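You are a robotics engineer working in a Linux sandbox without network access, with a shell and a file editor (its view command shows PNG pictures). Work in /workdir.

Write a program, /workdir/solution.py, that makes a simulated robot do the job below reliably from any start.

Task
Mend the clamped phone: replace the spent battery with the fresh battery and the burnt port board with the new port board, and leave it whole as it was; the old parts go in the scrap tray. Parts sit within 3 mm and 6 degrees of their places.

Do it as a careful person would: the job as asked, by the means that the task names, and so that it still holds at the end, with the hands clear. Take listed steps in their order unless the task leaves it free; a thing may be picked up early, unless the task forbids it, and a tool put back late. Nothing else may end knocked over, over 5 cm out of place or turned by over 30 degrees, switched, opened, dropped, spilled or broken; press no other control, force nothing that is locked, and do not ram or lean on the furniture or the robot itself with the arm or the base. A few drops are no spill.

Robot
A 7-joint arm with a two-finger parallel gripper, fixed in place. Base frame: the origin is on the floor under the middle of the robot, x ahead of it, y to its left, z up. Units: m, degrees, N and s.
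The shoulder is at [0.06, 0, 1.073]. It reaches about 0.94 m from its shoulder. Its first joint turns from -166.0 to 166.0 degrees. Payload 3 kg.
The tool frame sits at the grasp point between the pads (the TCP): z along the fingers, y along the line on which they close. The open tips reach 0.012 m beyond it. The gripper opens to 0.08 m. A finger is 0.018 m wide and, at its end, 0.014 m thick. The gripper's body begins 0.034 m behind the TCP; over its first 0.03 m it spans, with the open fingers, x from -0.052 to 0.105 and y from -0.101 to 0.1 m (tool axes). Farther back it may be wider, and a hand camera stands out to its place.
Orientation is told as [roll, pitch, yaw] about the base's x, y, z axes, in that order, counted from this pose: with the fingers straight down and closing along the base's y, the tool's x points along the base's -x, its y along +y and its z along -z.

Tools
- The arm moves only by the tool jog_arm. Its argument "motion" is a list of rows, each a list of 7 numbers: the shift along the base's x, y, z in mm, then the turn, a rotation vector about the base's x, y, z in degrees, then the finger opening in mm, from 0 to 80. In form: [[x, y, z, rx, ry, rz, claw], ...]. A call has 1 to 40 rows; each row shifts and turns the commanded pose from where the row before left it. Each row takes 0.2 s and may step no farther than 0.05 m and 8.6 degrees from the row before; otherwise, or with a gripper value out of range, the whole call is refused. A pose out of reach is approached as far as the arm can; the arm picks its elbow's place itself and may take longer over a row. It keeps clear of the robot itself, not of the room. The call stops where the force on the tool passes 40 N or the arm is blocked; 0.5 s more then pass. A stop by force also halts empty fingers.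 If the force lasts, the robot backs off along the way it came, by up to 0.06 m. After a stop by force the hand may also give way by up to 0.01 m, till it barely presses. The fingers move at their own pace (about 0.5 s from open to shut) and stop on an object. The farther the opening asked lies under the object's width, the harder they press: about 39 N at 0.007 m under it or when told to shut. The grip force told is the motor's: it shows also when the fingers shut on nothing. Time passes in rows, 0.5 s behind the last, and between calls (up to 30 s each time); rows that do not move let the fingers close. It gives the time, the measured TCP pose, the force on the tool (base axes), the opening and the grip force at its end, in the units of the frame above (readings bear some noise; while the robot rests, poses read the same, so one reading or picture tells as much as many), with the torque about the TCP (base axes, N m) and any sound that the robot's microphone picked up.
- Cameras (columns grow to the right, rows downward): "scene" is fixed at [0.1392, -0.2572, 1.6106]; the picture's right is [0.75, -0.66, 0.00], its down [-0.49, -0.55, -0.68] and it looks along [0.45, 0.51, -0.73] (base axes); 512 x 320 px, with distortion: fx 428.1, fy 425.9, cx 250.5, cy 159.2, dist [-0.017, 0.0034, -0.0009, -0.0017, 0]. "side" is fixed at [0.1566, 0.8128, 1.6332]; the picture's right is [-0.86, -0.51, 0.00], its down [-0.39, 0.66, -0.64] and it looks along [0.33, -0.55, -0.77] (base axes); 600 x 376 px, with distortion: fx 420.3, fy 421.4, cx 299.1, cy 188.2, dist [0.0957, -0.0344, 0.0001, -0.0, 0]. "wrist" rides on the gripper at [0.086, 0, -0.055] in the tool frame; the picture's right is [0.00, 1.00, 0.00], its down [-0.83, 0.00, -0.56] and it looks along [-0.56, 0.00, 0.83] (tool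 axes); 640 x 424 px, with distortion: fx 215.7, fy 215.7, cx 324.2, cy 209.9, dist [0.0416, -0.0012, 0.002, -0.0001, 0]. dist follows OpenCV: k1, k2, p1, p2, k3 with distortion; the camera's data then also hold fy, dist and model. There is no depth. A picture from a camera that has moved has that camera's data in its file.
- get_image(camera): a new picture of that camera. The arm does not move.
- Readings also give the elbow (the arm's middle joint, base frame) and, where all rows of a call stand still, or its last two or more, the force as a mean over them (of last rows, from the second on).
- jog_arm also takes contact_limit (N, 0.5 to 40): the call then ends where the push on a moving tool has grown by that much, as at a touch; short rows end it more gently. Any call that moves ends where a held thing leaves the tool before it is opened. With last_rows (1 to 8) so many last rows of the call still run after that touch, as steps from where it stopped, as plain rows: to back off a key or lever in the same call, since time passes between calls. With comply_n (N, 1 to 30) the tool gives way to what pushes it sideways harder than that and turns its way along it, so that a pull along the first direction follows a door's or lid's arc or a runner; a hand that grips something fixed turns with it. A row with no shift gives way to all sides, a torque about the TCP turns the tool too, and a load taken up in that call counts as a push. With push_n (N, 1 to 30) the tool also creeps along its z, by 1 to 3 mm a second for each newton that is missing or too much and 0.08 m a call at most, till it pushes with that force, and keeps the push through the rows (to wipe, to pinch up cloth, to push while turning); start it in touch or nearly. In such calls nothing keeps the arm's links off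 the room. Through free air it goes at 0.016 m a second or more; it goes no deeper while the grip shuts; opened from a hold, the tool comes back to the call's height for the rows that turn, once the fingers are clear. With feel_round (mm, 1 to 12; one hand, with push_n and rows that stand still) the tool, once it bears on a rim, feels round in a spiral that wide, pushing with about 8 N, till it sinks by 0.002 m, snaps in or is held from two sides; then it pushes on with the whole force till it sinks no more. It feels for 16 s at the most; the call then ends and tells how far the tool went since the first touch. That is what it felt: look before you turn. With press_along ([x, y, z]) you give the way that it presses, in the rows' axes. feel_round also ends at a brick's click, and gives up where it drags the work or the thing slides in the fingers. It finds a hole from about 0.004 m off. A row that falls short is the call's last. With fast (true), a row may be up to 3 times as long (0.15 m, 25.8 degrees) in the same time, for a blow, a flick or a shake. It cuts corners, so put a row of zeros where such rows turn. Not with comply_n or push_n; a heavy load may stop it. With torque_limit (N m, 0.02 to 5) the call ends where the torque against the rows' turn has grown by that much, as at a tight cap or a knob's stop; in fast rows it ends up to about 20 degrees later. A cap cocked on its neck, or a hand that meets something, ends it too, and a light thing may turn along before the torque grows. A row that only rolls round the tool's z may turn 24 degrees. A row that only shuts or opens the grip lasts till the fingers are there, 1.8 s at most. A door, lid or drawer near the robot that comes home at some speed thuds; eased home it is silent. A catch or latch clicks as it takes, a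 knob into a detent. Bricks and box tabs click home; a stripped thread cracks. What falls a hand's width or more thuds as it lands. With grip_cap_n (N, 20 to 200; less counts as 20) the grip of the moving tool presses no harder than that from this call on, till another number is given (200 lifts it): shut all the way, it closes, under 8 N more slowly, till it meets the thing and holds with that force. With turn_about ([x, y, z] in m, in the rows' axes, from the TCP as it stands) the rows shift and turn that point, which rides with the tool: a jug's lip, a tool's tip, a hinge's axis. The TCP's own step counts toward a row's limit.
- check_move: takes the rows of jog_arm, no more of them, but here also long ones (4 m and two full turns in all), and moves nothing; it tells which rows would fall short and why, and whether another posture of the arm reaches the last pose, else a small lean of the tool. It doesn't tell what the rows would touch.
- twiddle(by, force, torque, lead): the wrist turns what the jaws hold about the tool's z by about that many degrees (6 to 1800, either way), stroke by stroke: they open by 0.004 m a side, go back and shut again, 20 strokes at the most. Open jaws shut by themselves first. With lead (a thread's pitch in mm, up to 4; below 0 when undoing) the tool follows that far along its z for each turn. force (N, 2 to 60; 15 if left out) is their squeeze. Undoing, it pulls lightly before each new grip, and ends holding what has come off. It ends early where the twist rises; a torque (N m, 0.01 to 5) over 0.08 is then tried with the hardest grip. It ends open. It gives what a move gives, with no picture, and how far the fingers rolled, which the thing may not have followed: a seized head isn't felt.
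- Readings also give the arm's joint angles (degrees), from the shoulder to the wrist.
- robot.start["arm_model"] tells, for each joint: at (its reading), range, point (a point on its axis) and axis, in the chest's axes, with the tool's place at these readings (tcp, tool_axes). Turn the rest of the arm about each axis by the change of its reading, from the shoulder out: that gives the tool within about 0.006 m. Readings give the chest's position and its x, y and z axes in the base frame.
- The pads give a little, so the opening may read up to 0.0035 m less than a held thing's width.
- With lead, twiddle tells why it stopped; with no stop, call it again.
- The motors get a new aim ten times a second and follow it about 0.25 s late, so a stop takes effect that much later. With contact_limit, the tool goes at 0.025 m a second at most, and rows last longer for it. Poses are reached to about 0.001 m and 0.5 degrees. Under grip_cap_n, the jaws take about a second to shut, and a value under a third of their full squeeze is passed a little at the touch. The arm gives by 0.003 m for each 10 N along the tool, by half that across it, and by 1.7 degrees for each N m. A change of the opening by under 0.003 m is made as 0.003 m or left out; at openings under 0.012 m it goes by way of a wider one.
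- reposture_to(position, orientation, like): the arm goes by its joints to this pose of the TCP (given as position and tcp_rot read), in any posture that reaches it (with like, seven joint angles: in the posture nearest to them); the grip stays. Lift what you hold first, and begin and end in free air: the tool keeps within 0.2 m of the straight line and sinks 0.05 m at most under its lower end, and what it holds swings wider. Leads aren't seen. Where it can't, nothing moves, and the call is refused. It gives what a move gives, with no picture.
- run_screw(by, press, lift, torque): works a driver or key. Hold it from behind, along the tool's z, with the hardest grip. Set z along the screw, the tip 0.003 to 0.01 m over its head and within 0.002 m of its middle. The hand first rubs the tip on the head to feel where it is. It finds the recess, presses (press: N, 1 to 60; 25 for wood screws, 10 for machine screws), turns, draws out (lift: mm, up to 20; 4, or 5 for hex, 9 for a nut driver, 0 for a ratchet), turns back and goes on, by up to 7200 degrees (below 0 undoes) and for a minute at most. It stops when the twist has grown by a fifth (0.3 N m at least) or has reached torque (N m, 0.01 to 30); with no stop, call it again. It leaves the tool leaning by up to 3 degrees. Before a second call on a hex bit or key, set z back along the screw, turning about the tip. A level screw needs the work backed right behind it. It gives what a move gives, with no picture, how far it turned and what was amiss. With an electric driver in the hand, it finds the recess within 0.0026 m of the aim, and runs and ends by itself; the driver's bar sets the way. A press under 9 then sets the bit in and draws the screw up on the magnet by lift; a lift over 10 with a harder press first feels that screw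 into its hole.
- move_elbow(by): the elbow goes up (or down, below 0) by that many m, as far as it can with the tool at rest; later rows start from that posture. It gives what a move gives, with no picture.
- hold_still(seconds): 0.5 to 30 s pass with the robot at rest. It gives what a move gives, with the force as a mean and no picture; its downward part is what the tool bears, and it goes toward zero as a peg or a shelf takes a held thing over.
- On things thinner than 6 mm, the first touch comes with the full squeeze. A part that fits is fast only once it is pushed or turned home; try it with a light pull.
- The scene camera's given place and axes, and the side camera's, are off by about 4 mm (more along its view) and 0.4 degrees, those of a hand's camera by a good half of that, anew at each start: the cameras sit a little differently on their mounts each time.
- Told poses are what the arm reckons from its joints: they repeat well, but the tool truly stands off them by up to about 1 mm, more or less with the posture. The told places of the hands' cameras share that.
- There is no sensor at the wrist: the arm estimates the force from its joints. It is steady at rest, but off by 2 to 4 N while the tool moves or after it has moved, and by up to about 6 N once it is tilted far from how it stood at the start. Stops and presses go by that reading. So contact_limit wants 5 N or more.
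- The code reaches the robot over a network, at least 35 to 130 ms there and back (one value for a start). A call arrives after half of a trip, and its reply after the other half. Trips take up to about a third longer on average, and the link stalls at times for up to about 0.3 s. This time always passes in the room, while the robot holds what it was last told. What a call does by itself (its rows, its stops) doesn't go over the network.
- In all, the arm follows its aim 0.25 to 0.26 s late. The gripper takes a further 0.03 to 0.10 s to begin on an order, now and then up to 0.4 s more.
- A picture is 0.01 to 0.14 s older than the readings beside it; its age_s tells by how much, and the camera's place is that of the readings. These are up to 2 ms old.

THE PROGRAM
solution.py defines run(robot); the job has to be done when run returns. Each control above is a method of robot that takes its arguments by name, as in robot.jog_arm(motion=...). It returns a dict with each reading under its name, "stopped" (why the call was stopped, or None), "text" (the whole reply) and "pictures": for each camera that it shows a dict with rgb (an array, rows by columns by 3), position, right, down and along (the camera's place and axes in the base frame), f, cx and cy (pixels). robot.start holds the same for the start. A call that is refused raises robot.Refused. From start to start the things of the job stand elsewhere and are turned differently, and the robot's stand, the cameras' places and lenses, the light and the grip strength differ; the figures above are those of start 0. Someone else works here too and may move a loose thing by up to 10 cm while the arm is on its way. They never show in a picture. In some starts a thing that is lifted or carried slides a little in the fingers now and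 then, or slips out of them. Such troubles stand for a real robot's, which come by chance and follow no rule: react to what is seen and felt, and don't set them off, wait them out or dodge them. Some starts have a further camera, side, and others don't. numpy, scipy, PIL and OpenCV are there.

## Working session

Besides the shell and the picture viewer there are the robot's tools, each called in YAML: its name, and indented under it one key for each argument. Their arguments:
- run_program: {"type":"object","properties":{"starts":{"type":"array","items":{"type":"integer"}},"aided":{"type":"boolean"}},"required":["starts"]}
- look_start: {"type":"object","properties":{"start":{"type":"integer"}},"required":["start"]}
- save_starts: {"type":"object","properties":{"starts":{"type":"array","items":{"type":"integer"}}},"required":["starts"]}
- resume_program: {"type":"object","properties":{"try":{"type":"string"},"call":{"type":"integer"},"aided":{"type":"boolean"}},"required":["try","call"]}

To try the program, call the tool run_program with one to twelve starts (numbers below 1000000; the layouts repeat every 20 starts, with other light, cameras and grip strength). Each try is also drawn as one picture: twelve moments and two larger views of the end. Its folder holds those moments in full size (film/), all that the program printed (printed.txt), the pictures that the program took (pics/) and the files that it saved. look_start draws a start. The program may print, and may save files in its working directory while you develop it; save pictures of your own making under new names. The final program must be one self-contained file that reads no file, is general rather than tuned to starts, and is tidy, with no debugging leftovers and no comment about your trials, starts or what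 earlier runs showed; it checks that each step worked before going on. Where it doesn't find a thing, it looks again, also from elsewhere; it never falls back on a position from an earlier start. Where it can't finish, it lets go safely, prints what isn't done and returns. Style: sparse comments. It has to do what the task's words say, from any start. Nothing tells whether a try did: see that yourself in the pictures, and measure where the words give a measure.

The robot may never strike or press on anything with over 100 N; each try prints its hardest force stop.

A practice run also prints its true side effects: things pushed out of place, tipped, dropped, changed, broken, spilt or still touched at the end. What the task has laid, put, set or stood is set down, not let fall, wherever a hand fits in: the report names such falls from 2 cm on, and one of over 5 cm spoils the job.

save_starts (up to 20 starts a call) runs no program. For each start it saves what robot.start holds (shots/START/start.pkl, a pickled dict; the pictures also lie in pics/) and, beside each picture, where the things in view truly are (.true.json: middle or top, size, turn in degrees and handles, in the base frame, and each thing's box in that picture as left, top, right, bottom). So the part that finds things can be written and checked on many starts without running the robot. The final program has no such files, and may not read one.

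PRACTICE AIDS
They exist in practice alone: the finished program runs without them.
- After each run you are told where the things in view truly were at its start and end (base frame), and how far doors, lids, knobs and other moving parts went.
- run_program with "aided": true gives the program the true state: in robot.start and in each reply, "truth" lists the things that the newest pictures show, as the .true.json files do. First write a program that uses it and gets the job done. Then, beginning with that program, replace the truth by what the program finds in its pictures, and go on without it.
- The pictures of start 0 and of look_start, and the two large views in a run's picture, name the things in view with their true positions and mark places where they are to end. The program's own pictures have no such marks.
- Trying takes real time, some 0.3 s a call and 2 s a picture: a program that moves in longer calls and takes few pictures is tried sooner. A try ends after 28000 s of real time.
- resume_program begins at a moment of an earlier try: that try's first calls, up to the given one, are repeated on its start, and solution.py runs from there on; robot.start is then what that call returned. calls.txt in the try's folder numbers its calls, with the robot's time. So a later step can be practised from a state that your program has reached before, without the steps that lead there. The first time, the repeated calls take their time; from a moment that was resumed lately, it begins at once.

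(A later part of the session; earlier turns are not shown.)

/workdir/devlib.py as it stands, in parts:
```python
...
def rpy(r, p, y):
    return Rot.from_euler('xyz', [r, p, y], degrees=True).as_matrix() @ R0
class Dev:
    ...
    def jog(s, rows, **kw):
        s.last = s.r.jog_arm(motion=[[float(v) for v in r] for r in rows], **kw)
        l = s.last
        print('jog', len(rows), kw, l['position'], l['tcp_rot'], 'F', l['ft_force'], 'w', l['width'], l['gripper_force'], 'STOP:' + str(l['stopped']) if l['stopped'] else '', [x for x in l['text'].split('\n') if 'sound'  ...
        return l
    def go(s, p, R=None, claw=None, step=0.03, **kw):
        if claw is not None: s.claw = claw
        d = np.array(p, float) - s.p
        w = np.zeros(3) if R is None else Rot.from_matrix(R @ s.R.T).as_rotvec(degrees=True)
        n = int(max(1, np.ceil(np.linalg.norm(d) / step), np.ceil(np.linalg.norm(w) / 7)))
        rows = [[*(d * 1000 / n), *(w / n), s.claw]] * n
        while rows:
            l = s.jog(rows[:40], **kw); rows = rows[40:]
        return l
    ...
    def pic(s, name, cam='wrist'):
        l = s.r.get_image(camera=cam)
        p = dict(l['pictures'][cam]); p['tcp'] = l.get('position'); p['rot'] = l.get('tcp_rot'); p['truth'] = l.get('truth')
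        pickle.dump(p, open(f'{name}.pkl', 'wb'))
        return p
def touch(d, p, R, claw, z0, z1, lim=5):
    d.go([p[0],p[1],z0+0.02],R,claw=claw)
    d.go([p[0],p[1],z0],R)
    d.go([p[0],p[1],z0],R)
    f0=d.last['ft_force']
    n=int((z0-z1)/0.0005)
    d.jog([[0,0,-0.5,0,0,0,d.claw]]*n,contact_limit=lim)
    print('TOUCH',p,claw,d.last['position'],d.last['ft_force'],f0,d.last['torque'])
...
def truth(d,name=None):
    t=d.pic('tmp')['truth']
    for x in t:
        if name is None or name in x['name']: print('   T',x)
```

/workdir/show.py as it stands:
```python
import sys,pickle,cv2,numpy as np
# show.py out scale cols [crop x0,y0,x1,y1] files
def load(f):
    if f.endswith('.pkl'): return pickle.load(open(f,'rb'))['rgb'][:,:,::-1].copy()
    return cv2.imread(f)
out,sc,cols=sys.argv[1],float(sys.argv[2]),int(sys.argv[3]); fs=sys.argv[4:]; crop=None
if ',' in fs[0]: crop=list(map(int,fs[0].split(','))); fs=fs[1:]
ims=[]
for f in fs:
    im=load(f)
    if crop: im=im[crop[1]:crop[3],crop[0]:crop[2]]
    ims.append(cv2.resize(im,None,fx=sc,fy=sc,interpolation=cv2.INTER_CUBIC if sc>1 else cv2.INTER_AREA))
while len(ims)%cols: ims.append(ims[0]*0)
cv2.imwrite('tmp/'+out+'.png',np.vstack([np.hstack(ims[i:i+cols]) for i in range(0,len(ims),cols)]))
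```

```bash
cd /workdir; cat > geo.py <<'E'
import numpy as np,cv2,pickle,glob
from scipy.spatial.transform import Rotation as Rot
from scipy.optimize import least_squares
def load(f): return pickle.load(open(f,'rb'))
def cam(p,c=np.zeros(6)):
    A=np.array([p['right'],p['down'],p['along']]).T
    u,_,vt=np.linalg.svd(A); A=u@vt
    return p['position']*1000+A@c[:3], A@Rot.from_rotvec(c[3:6],degrees=True).as_matrix()
def proj(p,X,c=np.zeros(6)):
    o,A=cam(p,c); q=(np.asarray(X,float)-o)@A
    x,y=q[...,0]/q[...,2],q[...,1]/q[...,2]; k1,k2,p1,p2,_=p['dist']; r=x*x+y*y; s=1+k1*r+k2*r*r
    return np.stack([p['cx']+p['f']*(x*s+2*p1*x*y+p2*(r+2*x*x)),p['cy']+p['fy']*(y*s+p1*(r+2*y*y)+2*p2*x*y)],-1)
def rect(p,c,org,yaw,xr,yr,z,s):
    # picture: right = +X, up = +Y
    xs=np.arange(xr[0],xr[1],1/s); ys=np.arange(yr[1],yr[0],-1/s); X,Y=np.meshgrid(xs,ys)
    a=np.radians(yaw); P=np.stack([org[0]+X*np.cos(a)-Y*np.sin(a),org[1]+X*np.sin(a)+Y*np.cos(a),X*0+z],-1)
    uv=proj(p,P,c).astype('f4'); return cv2.remap(p['rgb'],uv[...,0],uv[...,1],cv2.INTER_CUBIC)
def grid(im,xr,yr,s,step=10):
    im=im[:,:,::-1].copy()
    for x in range(int(np.ceil(xr[0]/step))*step,int(xr[1]),step):
        u=int((x-xr[0])*s); cv2.putText(im,str(x),(u+2,12),0,0.4,(0,255,0),1)
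        for y in range(int(np.ceil(yr[0]/step))*step,int(yr[1]),step):
            v=int((yr[1]-y)*s); cv2.drawMarker(im,(u,v),(0,255,0),0,5,1)
    for y in range(int(np.ceil(yr[0]/step))*step,int(yr[1]),step):
        cv2.putText(im,str(y),(2,int((yr[1]-y)*s)),0,0.4,(0,255,0),1)
    return im
E
cat > cal0.py <<'E'
from geo import *
fs=sorted(glob.glob('runs/00[234]_start0/v?.pkl'))
ps=[load(f) for f in fs]
S=np.array([[595+a*67,200+b*47,755] for a in(-1,1) for b in(-1,1)],float); c=np.zeros(6)
for it in range(3):
    obs=[]
    for p in ps:
        for k in range(4):
            uv=proj(p,S[k],c)
            o,A=cam(p,c)
            if ((S[k]-o)@A)[2]<50 or not(20<uv[0]<620 and 15<uv[1]<265): continue
            im=rect(p,c,S[k],0,(-10,10.01),(-10.01,10),S[k][2],5).min(2).astype(float)
            t=(np.percentile(im,97)+np.percentile(im,30))/2
            n,lab,st,ce=cv2.connectedComponentsWithStats((im>t).astype('u1'))
            if n<2: continue
            j=1+np.argmin(np.linalg.norm(ce[1:]-50,axis=1))
            if not(36<st[j,2]<46 and 36<st[j,3]<46 and st[j,4]>0.74*st[j,2]*st[j,3]): continue
            obs.append((p,k,proj(p,S[k]+[ce[j,0]/5-10,10-ce[j,1]/5,0],c),st[j,4]))
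    def mk(v): return np.array([[v[0]+a*v[3],v[1]+b*v[4],v[2]] for a in(-1,1) for b in(-1,1)])
    def res(v): return np.concatenate([proj(p,mk(v[6:])[k],v[:6])-uv for p,k,uv,_ in obs])
    r=least_squares(res,np.r_[c,595,200,755,67,47],loss='soft_l1',f_scale=0.3); c=r.x[:6]; S=mk(r.x[6:])
    print(len(obs),r.x.round(2),r.fun.std(),np.median([np.sqrt(o[3]/np.pi)/5 for o in obs]))
print(r.fun.reshape(-1,2).round(2).T)
np.save('c0.npy',r.x)
E
python3 cal0.py
```

```text
17 [-0.0000e+00 -2.0000e-02 -2.3400e+00 -1.7000e-01  3.3000e-01  2.8000e-01
  5.9494e+02  1.9971e+02  7.5377e+02  7.3890e+01  5.3720e+01] 0.2458049100399727 4.122832512025491
39 [ 1.3000e-01  1.0000e-02 -2.6200e+00 -1.6000e-01  2.8000e-01  2.7000e-01
  5.9483e+02  1.9943e+02  7.5366e+02  7.4160e+01  5.4160e+01] 0.3059484244605177 4.252058505622813
38 [ 1.2000e-01  4.0000e-02 -2.6500e+00 -1.4000e-01  2.8000e-01  2.8000e-01
  5.9484e+02  1.9945e+02  7.5370e+02  7.4180e+01  5.4160e+01] 0.2999978759119567 4.2543031262579944
[[ 0.1   0.07  0.14  0.13 -0.54 -0.43 -0.02  0.05  0.28  0.48  0.19  0.06
  -0.17 -0.18  0.08  0.09 -0.08  0.09  0.81  0.12 -0.01  0.02  0.2  -0.17
   0.08  0.08  0.07 -0.2  -0.3  -0.09 -0.09  0.16  0.14 -0.23  0.11 -0.91
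  -0.38 -0.05]
 [-0.27 -0.41  0.03  0.07  0.12  0.08  0.14 -0.22  0.31  0.15  0.12 -0.06
  -0.44 -0.65 -0.4  -0.59 -0.05 -0.03 -0.96 -0.57 -0.14  0.4   0.02 -0.35
  -0.13  0.16  0.06  0.09  0.04  0.46  0.26  0.41  0.34  0.24  0.14  0.1
  -0.04  0.26]]
```

```bash
cd /workdir; cat > r1.py <<'E'
from geo import *
v=np.load('c0.npy'); c=v[:6]; org=v[6:8]
s=12
a=grid(rect(load('runs/004_start0/v1.pkl'),c,org,0,(-85,-15),(-42,42),774.5,s),(-85,-15),(-42,42),s,5)
b=grid(rect(load('runs/004_start0/v2.pkl'),c,org,0,(15,85),(-42,42),774.5,s),(15,85),(-42,42),s,5)
im=np.hstack([a,b]); im=(255*(im/255)**0.7).astype('u1')
cv2.imwrite('tmp/a.png',im)
E
python3 r1.py
```

```text
(no output)
```

View /workdir/tmp/a.png

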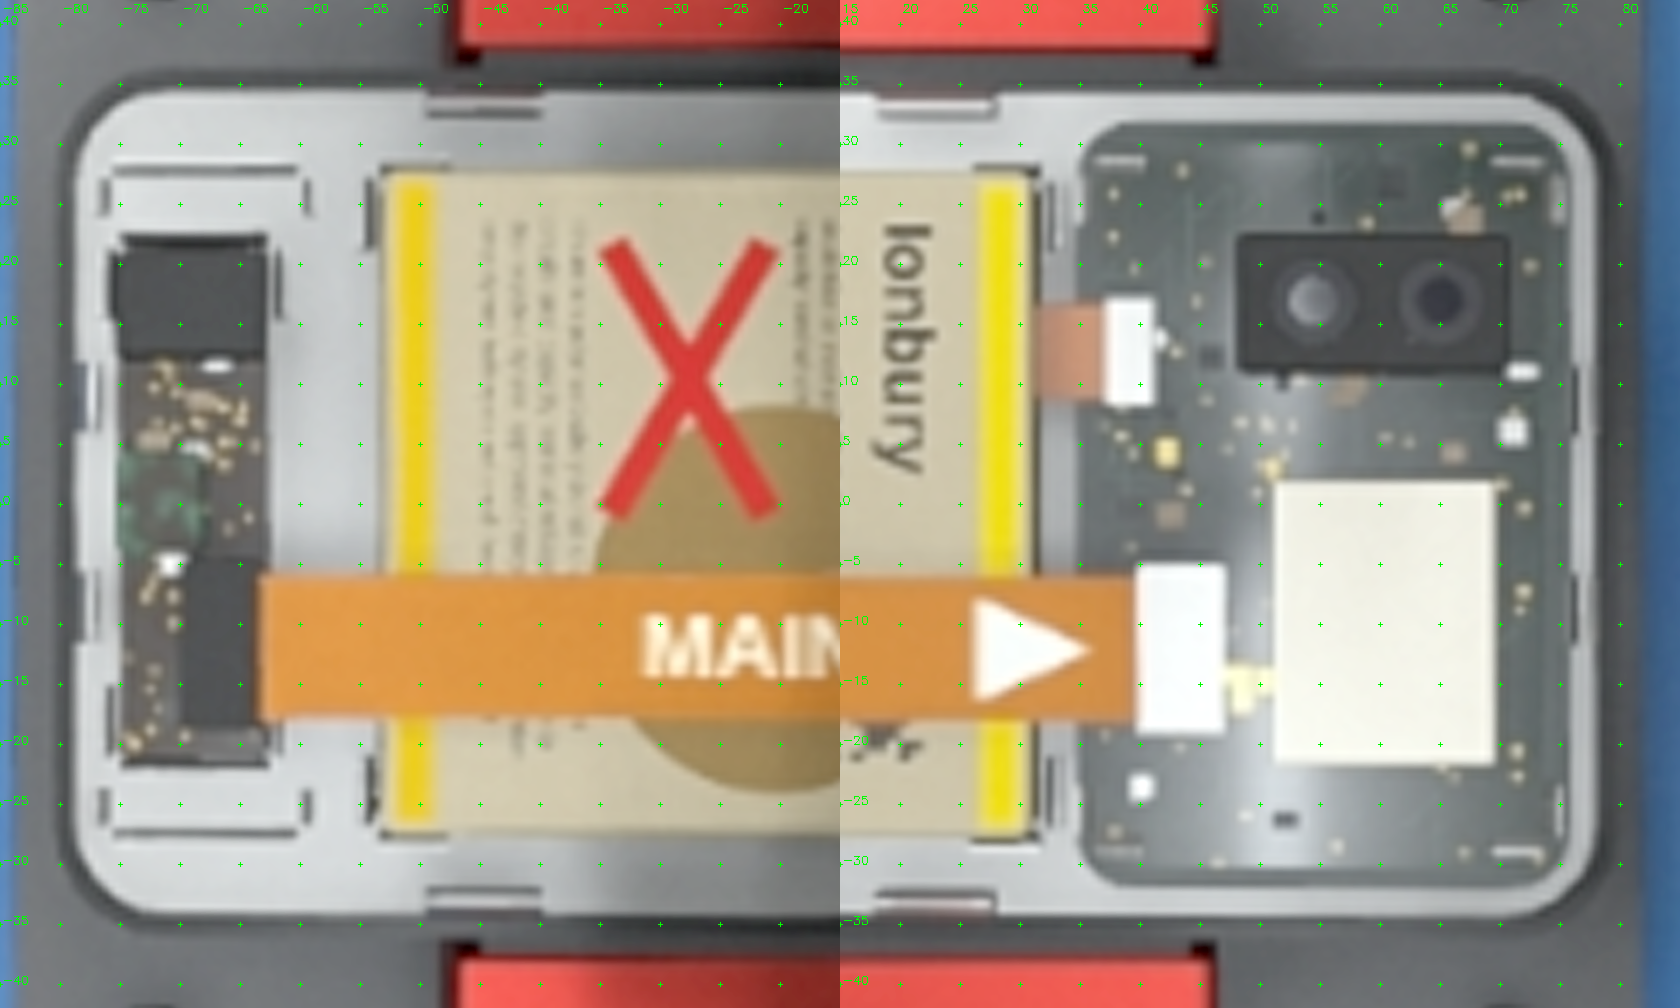

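```bash
cd /workdir; cat > body.py <<'E'
def run(robot):
    d = Dev(robot); d.claw=19
    R=rpy(0,0,0)
    d.go([0.583,0.188,0.83],R)
    touch(d,[0.595-0.067,0.188],R,19,0.795,0.776); d.pic('g0')
    touch(d,[0.595-0.0635,0.188],R,19,0.795,0.776); d.pic('g1')
    touch(d,[0.595+0.0415,0.188],R,19,0.795,0.776); d.pic('f0')
    d.claw=0; d.jog([[0,0,0,0,0,0,0]]); d.pic('f1')
    for i in range(6):
        d.jog([[0,0,1,0,0,0,0]]*2)
    d.go([0.6365,0.188,0.83]); d.pic('f2'); truth(d,'flex')
    d.pic('f3','scene');d.pic('f4','side')
E
cat devlib.py body.py > solution.py; sed -i "s/'STOP:' + str(l\['stopped'\])/'STOP:' + str(l['stopped'])[:60]/" devlib.py; cat devlib.py body.py > solution.py
```

```text
(no output)
```

resume_program:
  try: "runs/004_start0"
  call: 72
  aided: true

```text
start 0: the program ran to its end; ended at 127 s after 29 calls; force stops 1, the hardest at 53 N; side effects: none; picture: runs/006_start0/film.png
truly, at the start (base frame, m): new port board middle [0.474, 0.408, 0.757], turned -93.0 degrees; fresh battery middle [0.558, 0.404, 0.757], turned -93.0 degrees; purple back cover middle [0.595, 0.2, 0.784], turned -90.0 degrees; scrap top [0.575, 0.552, 0.746], turned 0.0 degrees
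truly, at the end (base frame, m): new port board middle [0.474, 0.408, 0.757], turned -93.0 degrees; fresh battery middle [0.558, 0.404, 0.757], turned -93.0 degrees; flex cable middle [0.593, 0.188, 0.774], turned -87.0 degrees; shield cover middle [0.651, 0.05, 0.744], turned -90.0 degrees; loudspeaker middle [0.527, 0.05, 0.746], turned -90.0 degrees; purple back cover middle [0.595, -0.05, 0.756], turned -90.0 degrees; spent battery middle [0.604, 0.201, 0.774], turned -87.0 degrees; burnt port board middle [0.526, 0.2, 0.772], turned -90.0 degrees; scrap top [0.575, 0.552, 0.746], turned 0.0 degrees; spares board middle [0.531, 0.405, 0.748], turned -93.0 degrees; phone leaflet middle [0.926, 0.113, 0.873], turned -82.0 degrees; scrap tray middle [0.575, 0.552, 0.752], turned 0.0 degrees
0.0, -0.2, 0.1] F [0.5, 0.0, 0.2] w 0.019 0.2  []
jog 1 {} [0.5278, 0.1887, 0.7948] [-0.1, 0.0, 0.1] F [-2.2, 0.7, 0.1] w 0.019 0.0  []
jog 1 {} [0.5286, 0.1878, 0.795] [0.3, 0.4, 0.1] F [-1.5, 1.1, -0.2] w 0.019 0.1  []
jog 38 {'contact_limit': 5} [0.5278, 0.1873, 0.7851] [0.3, 0.4, 0.1] F [-1.5, -0.1, 1.1] w 0.019 0.2 STOP:stopped in row 25: the force on the tool changed by as much  []
TOUCH [0.528, 0.188] 19 [0.5278, 0.1873, 0.7851] [-1.5, -0.1, 1.1] [-1.5, 1.1, -0.2] [0.0, -0.21, 0.03]
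jog 2 {} [0.5314, 0.1887, 0.8153] [-0.1, 0.0, -0.3] F [0.3, 0.5, -2.6] w 0.019 0.0  []
jog 1 {} [0.5317, 0.1881, 0.7948] [0.0, 0.0, 0.1] F [-1.6, -0.2, 0.1] w 0.019 0.0  []
jog 1 {} [0.5313, 0.1879, 0.7949] [-0.1, 0.0, 0.2] F [-1.2, -0.2, -0.3] w 0.019 0.1  []
jog 38 {'contact_limit': 5} [0.532, 0.1879, 0.7853] [-0.1, 0.0, 0.2] F [-0.8, -0.3, 0.7] w 0.019 0.0 STOP:stopped in row 22: the force on the tool changed by as much  []
TOUCH [0.5315, 0.188] 19 [0.532, 0.1879, 0.7853] [-0.8, -0.3, 0.7] [-1.2, -0.2, -0.3] [0.0, -0.14, 0.15]
jog 4 {} [0.5346, 0.1881, 0.7858] [-0.7, 5.0, 0.0] F [-6.6, -2.0, -2.3] w 0.019 0.1 STOP:stopped in row 2: the force on the tool passed its limit at  ['heard: pop, pop']
jog 4 {} [0.6379, 0.1883, 0.7945] [-0.2, 0.3, 0.3] F [-2.2, 0.1, -0.7] w 0.019 0.0  []
jog 1 {} [0.6367, 0.1889, 0.7955] [0.3, -0.2, -0.2] F [-0.3, 0.2, 0.4] w 0.019 0.2  []
jog 38 {'contact_limit': 5} [0.6364, 0.1887, 0.7899] [0.2, -0.2, -0.2] F [-1.1, -0.2, 1.8] w 0.019 0.1 STOP:stopped in row 16: the force on the tool changed by as much  []
TOUCH [0.6365, 0.188] 19 [0.6364, 0.1887, 0.7899] [-1.1, -0.2, 1.8] [-0.3, 0.2, 0.4] [-0.01, -0.13, 0.03]
jog 1 {} [0.6364, 0.1887, 0.7904] [0.2, -0.2, -0.2] F [-1.3, -1.0, 1.5] w 0.0 30.2  []
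jog 2 {} [0.6362, 0.1886, 0.7913] [0.2, -0.2, -0.2] F [-1.0, -0.8, 0.1] w 0.0 30.5  []
jog 2 {} [0.6365, 0.1886, 0.7936] [0.2, -0.2, -0.2] F [-1.3, -0.7, -0.4] w 0.0 30.0  []
jog 2 {} [0.6363, 0.1884, 0.7957] [0.2, -0.2, -0.2] F [-1.0, -0.7, -1.1] w 0.0 29.9  []
jog 2 {} [0.6364, 0.1886, 0.7978] [0.2, -0.2, -0.2] F [-1.2, -1.0, -0.7] w 0.0 30.1  []
jog 2 {} [0.6365, 0.1884, 0.7991] [0.2, -0.2, -0.2] F [-0.8, -0.8, -1.1] w 0.0 30.4  []
jog 2 {} [0.6364, 0.1886, 0.8018] [0.2, -0.2, -0.2] F [-0.1, -0.3, -1.8] w 0.0 29.9  []
jog 1 {} [0.6363, 0.1881, 0.8292] [0.2, -0.1, -0.2] F [-1.2, 1.2, -0.7] w 0.0 30.3  []
   T {'name': 'flex cable', 'centre': [0.593, 0.188, 0.774], 'size': [0.014, 0.117, 0.004], 'yaw': -87.0, 'tilt': 3, 'foot_top_z': [0.77, 0.779]}
```

```bash
cd /workdir; R=runs/006_start0; grep TOUCH $R/printed.txt; python3 show.py a 2.5 3 200,160,450,380 $R/{g0,g1,f0,f1,f2}.pkl
```

```text
TOUCH [0.528, 0.188] 19 [0.5278, 0.1873, 0.7851] [-1.5, -0.1, 1.1] [-1.5, 1.1, -0.2] [0.0, -0.21, 0.03]
TOUCH [0.5315, 0.188] 19 [0.532, 0.1879, 0.7853] [-0.8, -0.3, 0.7] [-1.2, -0.2, -0.3] [0.0, -0.14, 0.15]
TOUCH [0.6365, 0.188] 19 [0.6364, 0.1887, 0.7899] [-1.1, -0.2, 1.8] [-0.3, 0.2, 0.4] [-0.01, -0.13, 0.03]
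```

View /workdir/tmp/a.png

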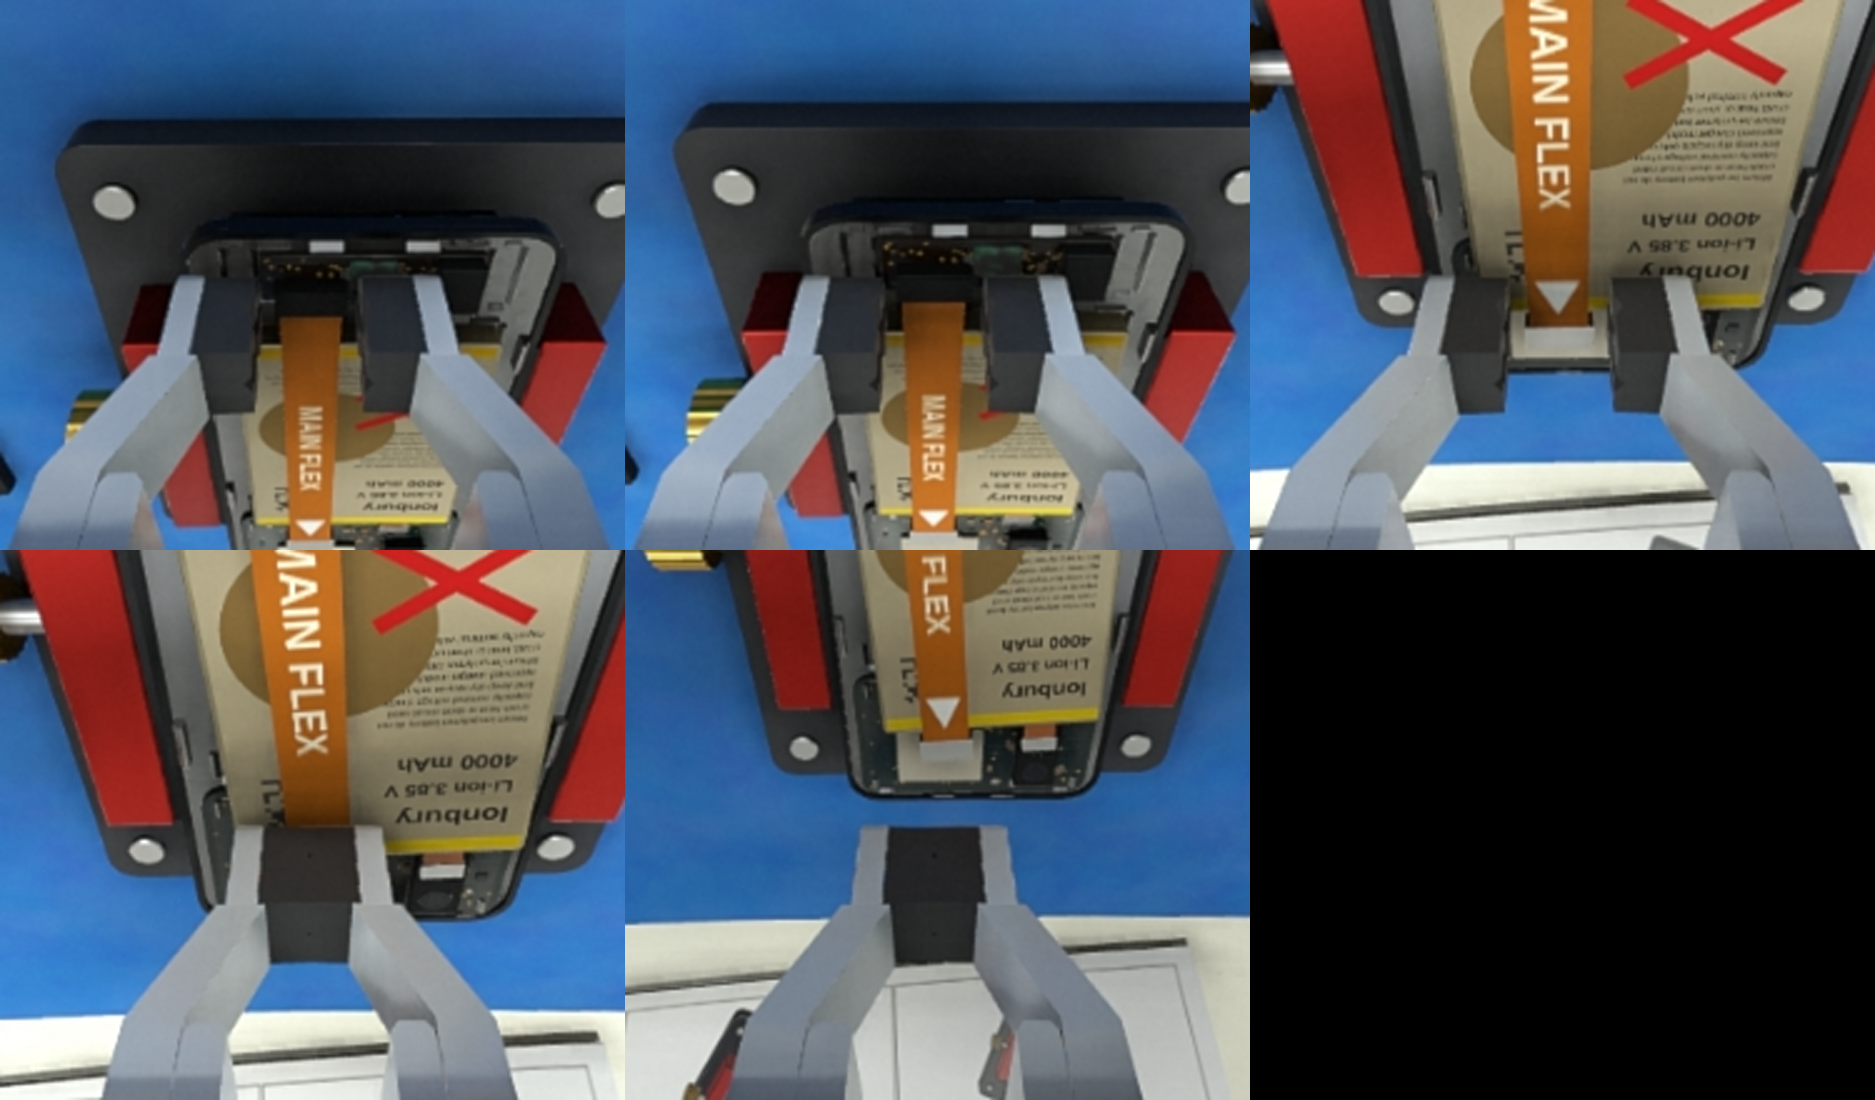

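```bash
cd /workdir; python3 - <<'E'
s=open('devlib.py').read()
s=s.replace("""    d.go([p[0],p[1],z0+0.02],R,claw=claw)
    d.go([p[0],p[1],z0],R)
    d.go([p[0],p[1],z0],R)
""","""    if d.p[2]<z0+0.01: d.go([d.p[0],d.p[1],z0+0.02])
    d.go([p[0],p[1],z0+0.02],R,claw=claw)
    d.go([p[0],p[1],z0],R)
""")
s=s.replace("s.n = 0","s.n = 0; s.cp=s.p; s.cR=s.R")
s=s.replace("""        l = s.last
        print('jog', len(rows), kw, l['position'],""","""        l = s.last
        for r in rows:
            s.cp = s.cp + np.array(r[:3]) / 1000; s.cR = Rot.from_rotvec(r[3:6], degrees=True).as_matrix() @ s.cR
        if l['stopped'] or 'push_n' in kw: s.cp = s.p; s.cR = s.R
        print('jog', len(rows), kw or '', l['position'], ((s.p-s.cp)*1000).round(1),""")
s=s.replace("d = np.array(p, float) - s.p","d = np.array(p, float) - s.cp").replace("R @ s.R.T","R @ s.cR.T")
open('devlib.py','w').write(s)
E
cat > body.py <<'E'
def run(robot):
    d = Dev(robot); d.claw=19
    R=rpy(0,0,0)
    d.go([0.583,0.188,0.83],R)
    touch(d,[0.595+0.0415,0.188],R,19,0.795,0.776); d.pic('f0')
    d.jog([[0,0,0.5,0,0,0,19]])
    d.claw=0; d.jog([[0,0,0,0,0,0,0]]); d.pic('f1')
    for i in range(6):
        d.jog([[0,0,1,0,0,0,0]]*2)
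    d.go([0.6365,0.188,0.83]); d.pic('f2'); truth(d,'flex')
    d.pic('f3','scene');d.pic('f4','side')
E
cat devlib.py body.py > solution.py
```

```text
(no output)
```

resume_program:
  try: "runs/004_start0"
  call: 72
  aided: true

```text
start 0: the program ran to its end; ended at 111 s after 19 calls; force stops 0; side effects: none; picture: runs/007_start0/film.png
truly, at the start (base frame, m): new port board middle [0.474, 0.408, 0.757], turned -93.0 degrees; fresh battery middle [0.558, 0.404, 0.757], turned -93.0 degrees; purple back cover middle [0.595, 0.2, 0.784], turned -90.0 degrees; scrap top [0.575, 0.552, 0.746], turned 0.0 degrees
truly, at the end (base frame, m): new port board middle [0.474, 0.408, 0.757], turned -93.0 degrees; fresh battery middle [0.558, 0.404, 0.757], turned -93.0 degrees; flex cable middle [0.583, 0.188, 0.773], turned -90.0 degrees; shield cover middle [0.651, 0.05, 0.744], turned -90.0 degrees; loudspeaker middle [0.527, 0.05, 0.746], turned -90.0 degrees; purple back cover middle [0.595, -0.05, 0.756], turned -90.0 degrees; spent battery middle [0.589, 0.2, 0.772], turned -90.0 degrees; burnt port board middle [0.526, 0.2, 0.772], turned -90.0 degrees; scrap top [0.575, 0.552, 0.746], turned 0.0 degrees; spares board middle [0.531, 0.405, 0.748], turned -93.0 degrees; phone leaflet middle [0.926, 0.113, 0.873], turned -82.0 degrees; scrap tray middle [0.575, 0.552, 0.752], turned 0.0 degrees
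jog 5  [0.583, 0.1869, 0.8301] [-0.  -1.1  0.1] [0.1, -0.1, -0.3] F [-0.3, 0.6, -0.5] w 0.019 0.0  []
jog 2  [0.6361, 0.1881, 0.8155] [-0.4  0.1  0.5] [0.1, 0.1, -0.3] F [-0.6, 0.2, 0.0] w 0.019 0.2  []
jog 1  [0.637, 0.1876, 0.7954] [ 0.5 -0.4  0.4] [0.1, 0.0, -0.4] F [-2.1, 0.6, -0.3] w 0.019 0.0  []
jog 38 {'contact_limit': 5} [0.6363, 0.1875, 0.7866] [0. 0. 0.] [0.1, 0.0, -0.3] F [-1.9, 0.9, 1.2] w 0.019 0.1 STOP:stopped in row 20: the force on the tool changed by as much  []
TOUCH [0.6365, 0.188] 19 [0.6363, 0.1875, 0.7866] [-1.9, 0.9, 1.2] [-2.1, 0.6, -0.3] [-0.11, -0.32, 0.06]
jog 1  [0.6364, 0.1875, 0.7866] [ 0.1  0.  -0.5] [0.1, 0.0, -0.3] F [-1.8, 0.8, 1.3] w 0.019 0.1  []
jog 1  [0.6362, 0.1875, 0.787] [-0.1  0.  -0.1] [0.1, 0.1, -0.3] F [-2.4, 0.4, 1.1] w 0.0 30.8  []
jog 2  [0.6361, 0.1878, 0.7891] [-0.2  0.3  0. ] [0.1, 0.0, -0.3] F [-0.8, 0.3, -1.7] w 0.0 30.2  []
jog 2  [0.6364, 0.1876, 0.7915] [0.1 0.1 0.4] [0.1, 0.0, -0.3] F [-1.5, -0.2, -1.5] w 0.0 29.9  []
jog 2  [0.6361, 0.1875, 0.7927] [-0.2  0.  -0.4] [0.1, 0.0, -0.3] F [-1.1, -0.3, -1.3] w 0.0 30.6  []
jog 2  [0.6362, 0.1876, 0.7952] [-0.1  0.1  0.1] [0.1, 0.0, -0.3] F [-0.8, -0.9, -1.7] w 0.0 29.7  []
jog 2  [0.6362, 0.1874, 0.7972] [-0.1 -0.1  0.1] [0.1, 0.0, -0.3] F [-1.1, -1.1, -2.2] w 0.0 30.1  []
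jog 2  [0.6363, 0.1876, 0.7984] [ 0.   0.1 -0.7] [0.1, 0.0, -0.3] F [-1.0, -0.9, -1.6] w 0.0 31.0  []
jog 2  [0.6361, 0.1887, 0.8299] [-0.4  0.7 -0.1] [0.1, 0.0, -0.3] F [-0.8, 0.4, -0.1] w 0.0 30.3  []
   T {'name': 'flex cable', 'centre': [0.583, 0.188, 0.773], 'size': [0.014, 0.117, 0.004], 'yaw': -90.0, 'tilt': 0, 'foot_top_z': [0.771, 0.775]}
```

```bash
cd /workdir; R=runs/007_start0; grep TOUCH $R/printed.txt; python3 show.py a 2.5 3 200,100,450,380 $R/{f0,f1,f2}.pkl
```

```text
TOUCH [0.6365, 0.188] 19 [0.6363, 0.1875, 0.7866] [-1.9, 0.9, 1.2] [-2.1, 0.6, -0.3] [-0.11, -0.32, 0.06]
```

View /workdir/tmp/a.png

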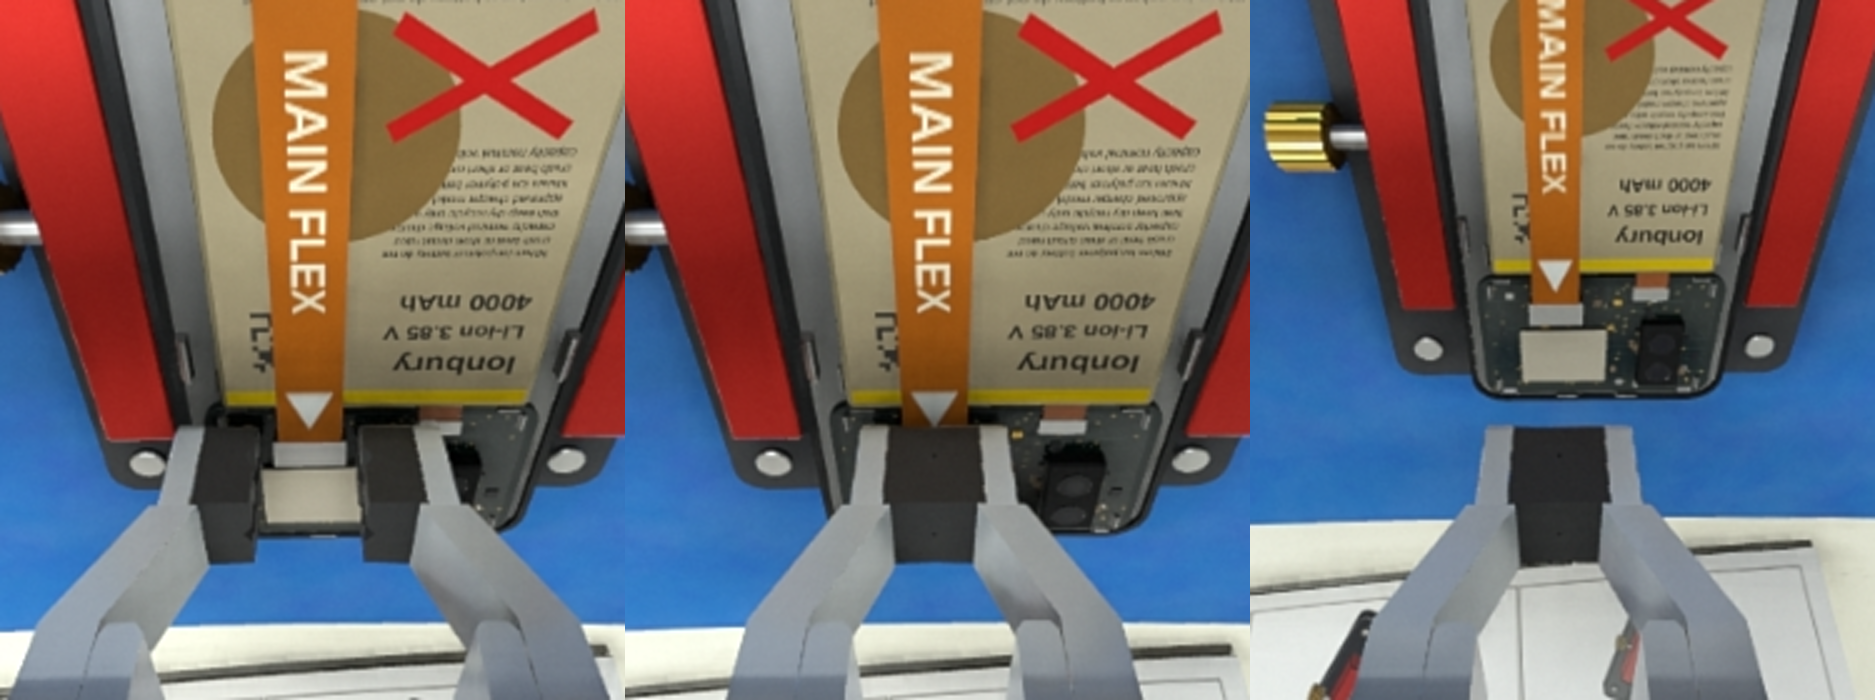

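```bash
cd /workdir; cat > body.py <<'E'
def run(robot):
    d = Dev(robot); d.claw=19
    R=rpy(0,0,0)
    d.go([0.583,0.188,0.83],R)
    for x,y,w in [(40,-12,17),(42,-12,17),(44,-12,17),(41,-13,17),(39,-12,17),(41,-12,40),(-61,-12,17),(-62.5,-12,17),(-65,-12,17),(-70,-12,17),(-63,-12,36),(-10,-12,17),(-10,-12,0),(-10,0,62),(-69,0,50)]:
        touch(d,[0.595+x/1000,0.2+y/1000],R,w,0.792,0.778)
        print('RES',x,y,w,(d.p*1000-[595,200,12]).round(1),d.last['tcp_rot'],d.last['ft_force'],d.last['torque'])
E
cat devlib.py body.py > solution.py
```

```text
(no output)
```

resume_program:
  try: "runs/004_start0"
  call: 72

```text
start 0: the program ran to its end; ended at 195 s after 60 calls; force stops 0; side effects: none; picture: runs/008_start0/film.png
truly, at the start (base frame, m): new port board middle [0.474, 0.408, 0.757], turned -93.0 degrees; fresh battery middle [0.558, 0.404, 0.757], turned -93.0 degrees; purple back cover middle [0.595, 0.2, 0.784], turned -90.0 degrees; scrap top [0.575, 0.552, 0.746], turned 0.0 degrees
truly, at the end (base frame, m): new port board middle [0.474, 0.408, 0.757], turned -93.0 degrees; fresh battery middle [0.558, 0.404, 0.757], turned -93.0 degrees; flex cable middle [0.583, 0.188, 0.773], turned -90.0 degrees; shield cover middle [0.651, 0.05, 0.744], turned -90.0 degrees; loudspeaker middle [0.527, 0.05, 0.746], turned -90.0 degrees; purple back cover middle [0.595, -0.05, 0.756], turned -90.0 degrees; spent battery middle [0.589, 0.2, 0.772], turned -90.0 degrees; burnt port board middle [0.526, 0.2, 0.772], turned -90.0 degrees; scrap top [0.575, 0.552, 0.746], turned 0.0 degrees; spares board middle [0.531, 0.405, 0.748], turned -93.0 degrees; scrap tray middle [0.575, 0.552, 0.752], turned 0.0 degrees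; phone leaflet middle [0.926, 0.113, 0.873], turned -82.0 degrees
0.  -1.1 -0.2] [-0.1, 0.0, -0.2] F [-0.8, 0.2, -0.5] w 0.017 0.2  []
jog 28 {'contact_limit': 5} [0.5851, 0.1878, 0.7863] [0. 0. 0.] [-0.1, 0.0, -0.2] F [-1.3, 0.0, 0.7] w 0.017 0.0 STOP:stopped in row 16: the force on the tool changed by as much  []
TOUCH [0.585, 0.188] 17 [0.5851, 0.1878, 0.7863] [-1.3, 0.0, 0.7] [-0.8, 0.2, -0.5] [0.01, -0.25, 0.16]
RES -10 -12 17 [ -9.9 -12.2 774.3] [-0.1, 0.0, -0.2] [-1.3, 0.0, 0.7] [0.01, -0.25, 0.16]
jog 1  [0.5844, 0.1877, 0.8119] [-0.7 -0.1 -0.1] [-0.1, 0.0, -0.2] F [0.0, -0.1, -1.2] w 0.017 0.0  []
jog 1  [0.5847, 0.1878, 0.8121] [-0.3 -0.2  0.1] [-0.1, 0.0, -0.2] F [0.0, 0.0, -0.8] w 0.0 30.4  []
jog 1  [0.5849, 0.1879, 0.7917] [-0.1 -0.1 -0.3] [-0.1, 0.0, -0.2] F [-0.8, 1.6, 0.9] w 0.0 29.6  []
jog 28 {'contact_limit': 5} [0.5846, 0.1878, 0.7871] [0. 0. 0.] [-0.1, 0.0, -0.2] F [-1.4, 0.4, 1.6] w 0.0 30.2 STOP:stopped in row 15: the force on the tool changed by as much  []
TOUCH [0.585, 0.188] 0 [0.5846, 0.1878, 0.7871] [-1.4, 0.4, 1.6] [-0.8, 1.6, 0.9] [-0.1, -0.17, 0.14]
RES -10 -12 0 [-10.4 -12.2 775.1] [-0.1, 0.0, -0.2] [-1.4, 0.4, 1.6] [-0.1, -0.17, 0.14]
jog 1  [0.5844, 0.1882, 0.8122] [-0.2  0.4  0.2] [-0.1, 0.0, -0.2] F [-1.6, -0.7, -1.8] w 0.0 30.1  []
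jog 1  [0.5856, 0.1999, 0.8119] [ 0.6 -0.1 -0.1] [-0.1, 0.0, 0.3] F [-0.8, 0.3, -1.3] w 0.0619 0.0  []
jog 1  [0.5854, 0.2004, 0.7919] [ 0.4  0.4 -0.1] [0.0, 0.0, 0.3] F [-1.2, 0.3, 0.3] w 0.0619 0.0  []
jog 28 {'contact_limit': 5} [0.585, 0.2004, 0.7823] [0. 0. 0.] [0.0, 0.0, 0.3] F [-1.1, 0.8, 1.0] w 0.0619 0.1 STOP:stopped in row 24: the force on the tool changed by as much  []
TOUCH [0.585, 0.2] 62 [0.585, 0.2004, 0.7823] [-1.1, 0.8, 1.0] [-1.2, 0.3, 0.3] [-0.17, -0.23, 0.11]
RES -10 0 62 [-1.000e+01  4.000e-01  7.703e+02] [0.0, 0.0, 0.3] [-1.1, 0.8, 1.0] [-0.17, -0.23, 0.11]
jog 1  [0.5847, 0.2004, 0.8114] [-0.3  0.  -0.6] [0.0, 0.0, 0.3] F [-0.6, 0.1, -0.4] w 0.0619 0.1  []
jog 2  [0.5253, 0.1995, 0.8125] [-0.7 -0.5  0.5] [0.0, -0.2, 0.3] F [-0.6, -0.3, 0.6] w 0.05 0.0  []
jog 1  [0.5265, 0.2001, 0.7916] [ 0.5  0.1 -0.4] [0.0, 0.0, 0.3] F [-0.4, 0.4, 0.5] w 0.05 0.1  []
jog 28 {'contact_limit': 5} [0.5268, 0.1994, 0.7824] [0. 0. 0.] [0.0, 0.0, 0.3] F [-0.4, -0.2, 1.2] w 0.05 0.1 STOP:stopped in row 22: the force on the tool changed by as much  []
TOUCH [0.526, 0.2] 50 [0.5268, 0.1994, 0.7824] [-0.4, -0.2, 1.2] [-0.4, 0.4, 0.5] [-0.07, -0.12, 0.17]
RES -69 0 50 [-6.820e+01 -6.000e-01  7.704e+02] [0.0, 0.0, 0.3] [-0.4, -0.2, 1.2] [-0.07, -0.12, 0.17]
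```

```bash
cd /workdir; R=runs/008_start0; grep RES $R/printed.txt
```

```text
RES 40 -12 17 [ 39.9 -12.3 772.7] [0.0, -0.1, -0.3] [-2.3, 0.6, 2.0] [-0.11, -0.37, 0.05]
RES 42 -12 17 [ 42.1 -11.6 772.9] [0.0, -0.1, 0.2] [-1.2, 0.3, 0.1] [-0.14, -0.1, 0.18]
RES 44 -12 17 [ 44.3 -12.6 772.9] [0.2, 0.1, -0.1] [-1.1, 0.1, 1.3] [-0.05, -0.13, 0.04]
RES 41 -13 17 [ 40.7 -12.9 772.5] [0.2, 0.2, -0.1] [-0.6, 0.1, 1.4] [0.01, -0.03, 0.11]
RES 39 -12 17 [ 39.2 -12.  774.6] [-0.3, -0.2, -0.1] [-0.2, 0.5, 2.2] [-0.07, -0.04, 0.05]
RES 41 -12 40 [ 40.7 -12.4 774.7] [0.0, 0.2, 0.3] [-1.3, 1.1, 1.5] [-0.14, -0.14, 0.2]
RES -61 -12 17 [-61.  -11.8 774.4] [0.0, 0.0, -0.2] [-0.7, 0.4, 2.3] [-0.02, -0.04, 0.04]
RES -62.5 -12 17 [-62.6 -12.1 773.3] [0.0, 0.0, 0.3] [0.7, -0.2, 0.8] [-0.05, 0.08, 0.06]
RES -65 -12 17 [-64.5 -11.9 773.1] [0.0, 0.0, -0.2] [-0.8, -0.8, 0.9] [0.04, -0.13, 0.0]
RES -70 -12 17 [-70.1 -12.2 773. ] [0.0, 0.0, -0.2] [-0.8, -1.1, 1.2] [0.04, -0.14, 0.01]
RES -63 -12 36 [-63.  -11.4 774.5] [0.1, 0.0, 0.3] [-1.3, 0.2, 1.9] [0.01, -0.11, 0.12]
RES -10 -12 17 [ -9.9 -12.2 774.3] [-0.1, 0.0, -0.2] [-1.3, 0.0, 0.7] [0.01, -0.25, 0.16]
RES -10 -12 0 [-10.4 -12.2 775.1] [-0.1, 0.0, -0.2] [-1.4, 0.4, 1.6] [-0.1, -0.17, 0.14]
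RES -10 0 62 [-1.000e+01  4.000e-01  7.703e+02] [0.0, 0.0, 0.3] [-1.1, 0.8, 1.0] [-0.17, -0.23, 0.11]
RES -69 0 50 [-6.820e+01 -6.000e-01  7.704e+02] [0.0, 0.0, 0.3] [-0.4, -0.2, 1.2] [-0.07, -0.12, 0.17]
```

```bash
cd /workdir; cat > body.py <<'E'
def run(robot):
    d = Dev(robot); d.claw=18
    R=rpy(0,0,0)
    d.go([0.583,0.188,0.83],R)
    touch(d,[0.595-0.066,0.1877],R,18,0.792,0.778); d.pic('f0')
    d.claw=0; d.jog([[0,0,0,0,0,0,0]]); d.pic('f1')
    for i in range(8):
        d.jog([[0,0,1,0,0,0,0]]*1)
    truth(d,'flex'); d.pic('f2')
    d.go([d.cp[0],d.cp[1],0.83]); d.pic('f3'); truth(d,'flex')
    d.pic('f4','side')
E
cat devlib.py body.py > solution.py; sed -i 's/ print(.TOUCH.*/ pass/' /dev/null
```

```text
sed: couldn't edit /dev/null: not a regular file
```

resume_program:
  try: "runs/004_start0"
  call: 72
  aided: true

```text
start 0: the program ran to its end; ended at 111 s after 21 calls; force stops 0; side effects: none; picture: runs/009_start0/film.png
truly, at the start (base frame, m): new port board middle [0.474, 0.408, 0.757], turned -93.0 degrees; fresh battery middle [0.558, 0.404, 0.757], turned -93.0 degrees; purple back cover middle [0.595, 0.2, 0.784], turned -90.0 degrees; scrap top [0.575, 0.552, 0.746], turned 0.0 degrees
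truly, at the end (base frame, m): new port board middle [0.474, 0.408, 0.757], turned -93.0 degrees; fresh battery middle [0.558, 0.404, 0.757], turned -93.0 degrees; flex cable middle [0.583, 0.188, 0.773], turned -90.0 degrees; shield cover middle [0.651, 0.05, 0.744], turned -90.0 degrees; loudspeaker middle [0.527, 0.05, 0.746], turned -90.0 degrees; purple back cover middle [0.595, -0.05, 0.756], turned -90.0 degrees; spent battery middle [0.589, 0.2, 0.772], turned -90.0 degrees; burnt port board middle [0.526, 0.2, 0.772], turned -90.0 degrees; scrap top [0.575, 0.552, 0.746], turned 0.0 degrees; spares board middle [0.531, 0.405, 0.748], turned -93.0 degrees; scrap tray middle [0.575, 0.552, 0.752], turned 0.0 degrees; phone leaflet middle [0.926, 0.113, 0.873], turned -82.0 degrees
jog 5  [0.5826, 0.1874, 0.8299] [-0.4 -0.6 -0.1] [0.0, -0.1, -0.3] F [-0.4, 0.2, -0.7] w 0.018 0.0  []
jog 2  [0.5295, 0.1875, 0.8127] [ 0.5 -0.2  0.7] [0.0, -0.2, -0.4] F [0.5, 0.2, -0.1] w 0.018 0.2  []
jog 1  [0.5289, 0.1874, 0.7918] [-0.1 -0.3 -0.2] [0.0, 0.0, -0.3] F [-1.7, 1.0, 0.7] w 0.018 0.0  []
jog 28 {'contact_limit': 5} [0.5293, 0.187, 0.7853] [0. 0. 0.] [0.0, 0.0, -0.3] F [-2.1, 0.0, 2.7] w 0.018 0.0 STOP:stopped in row 19: the force on the tool changed by as much  []
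TOUCH [0.5289999999999999, 0.1877] 18 [0.5293, 0.187, 0.7853] [-2.1, 0.0, 2.7] [-1.7, 1.0, 0.7] [-0.11, -0.29, 0.02]
jog 1  [0.5294, 0.1867, 0.7853] [ 0.1 -0.3  0. ] [0.0, 0.0, -0.4] F [-1.3, 0.9, 1.4] w 0.0126 39.3  ['heard: pop']
jog 1  [0.5289, 0.1871, 0.7872] [0. 0. 0.] [0.0, 0.0, -0.3] F [-0.2, 1.1, 0.3] w 0.0 30.7 STOP:stopped in row 1: the held thing left the tool; the commande ['heard: snap']
jog 1  [0.5289, 0.1873, 0.7883] [0.  0.2 0.1] [0.0, -0.1, -0.3] F [0.2, 1.5, 0.1] w 0.0 30.4  []
jog 1  [0.5291, 0.1873, 0.7892] [0.2 0.2 0. ] [0.0, -0.1, -0.3] F [0.1, 1.0, -0.2] w 0.0 30.4  []
jog 1  [0.5287, 0.1874, 0.7901] [-0.2  0.3 -0.1] [0.0, -0.1, -0.3] F [0.0, 0.6, -0.1] w 0.0 30.3  []
jog 1  [0.529, 0.1875, 0.7912] [0.1 0.4 0. ] [0.0, -0.1, -0.3] F [0.2, 0.4, -0.6] w 0.0 30.2  []
jog 1  [0.529, 0.1874, 0.7923] [0.1 0.3 0.1] [0.0, -0.1, -0.3] F [0.3, 0.0, -0.5] w 0.0 29.7  []
jog 1  [0.5289, 0.1874, 0.7931] [ 0.   0.3 -0.1] [0.0, -0.1, -0.3] F [0.4, -0.4, 0.2] w 0.0 30.6  []
jog 1  [0.5288, 0.1874, 0.7941] [-0.1  0.3 -0.1] [0.0, -0.1, -0.3] F [0.1, -0.5, 0.0] w 0.0 30.6  []
   T {'name': 'flex cable', 'centre': [0.583, 0.188, 0.773], 'size': [0.014, 0.117, 0.004], 'yaw': -90.0, 'tilt': 0, 'foot_top_z': [0.771, 0.775]}
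jog 2  [0.529, 0.1871, 0.8298] [ 0.1  0.  -0.2] [-0.1, -0.1, -0.3] F [-1.3, 0.0, -0.8] w 0.0 30.0  []
   T {'name': 'flex cable', 'centre': [0.583, 0.188, 0.773], 'size': [0.014, 0.117, 0.004], 'yaw': -90.0, 'tilt': 0, 'foot_top_z': [0.771, 0.775]}
```

```bash
cd /workdir; R=runs/009_start0; python3 show.py a 2.5 4 230,220,420,400 $R/{f0,f1,f2,f3}.pkl
```

```text
(no output)
```

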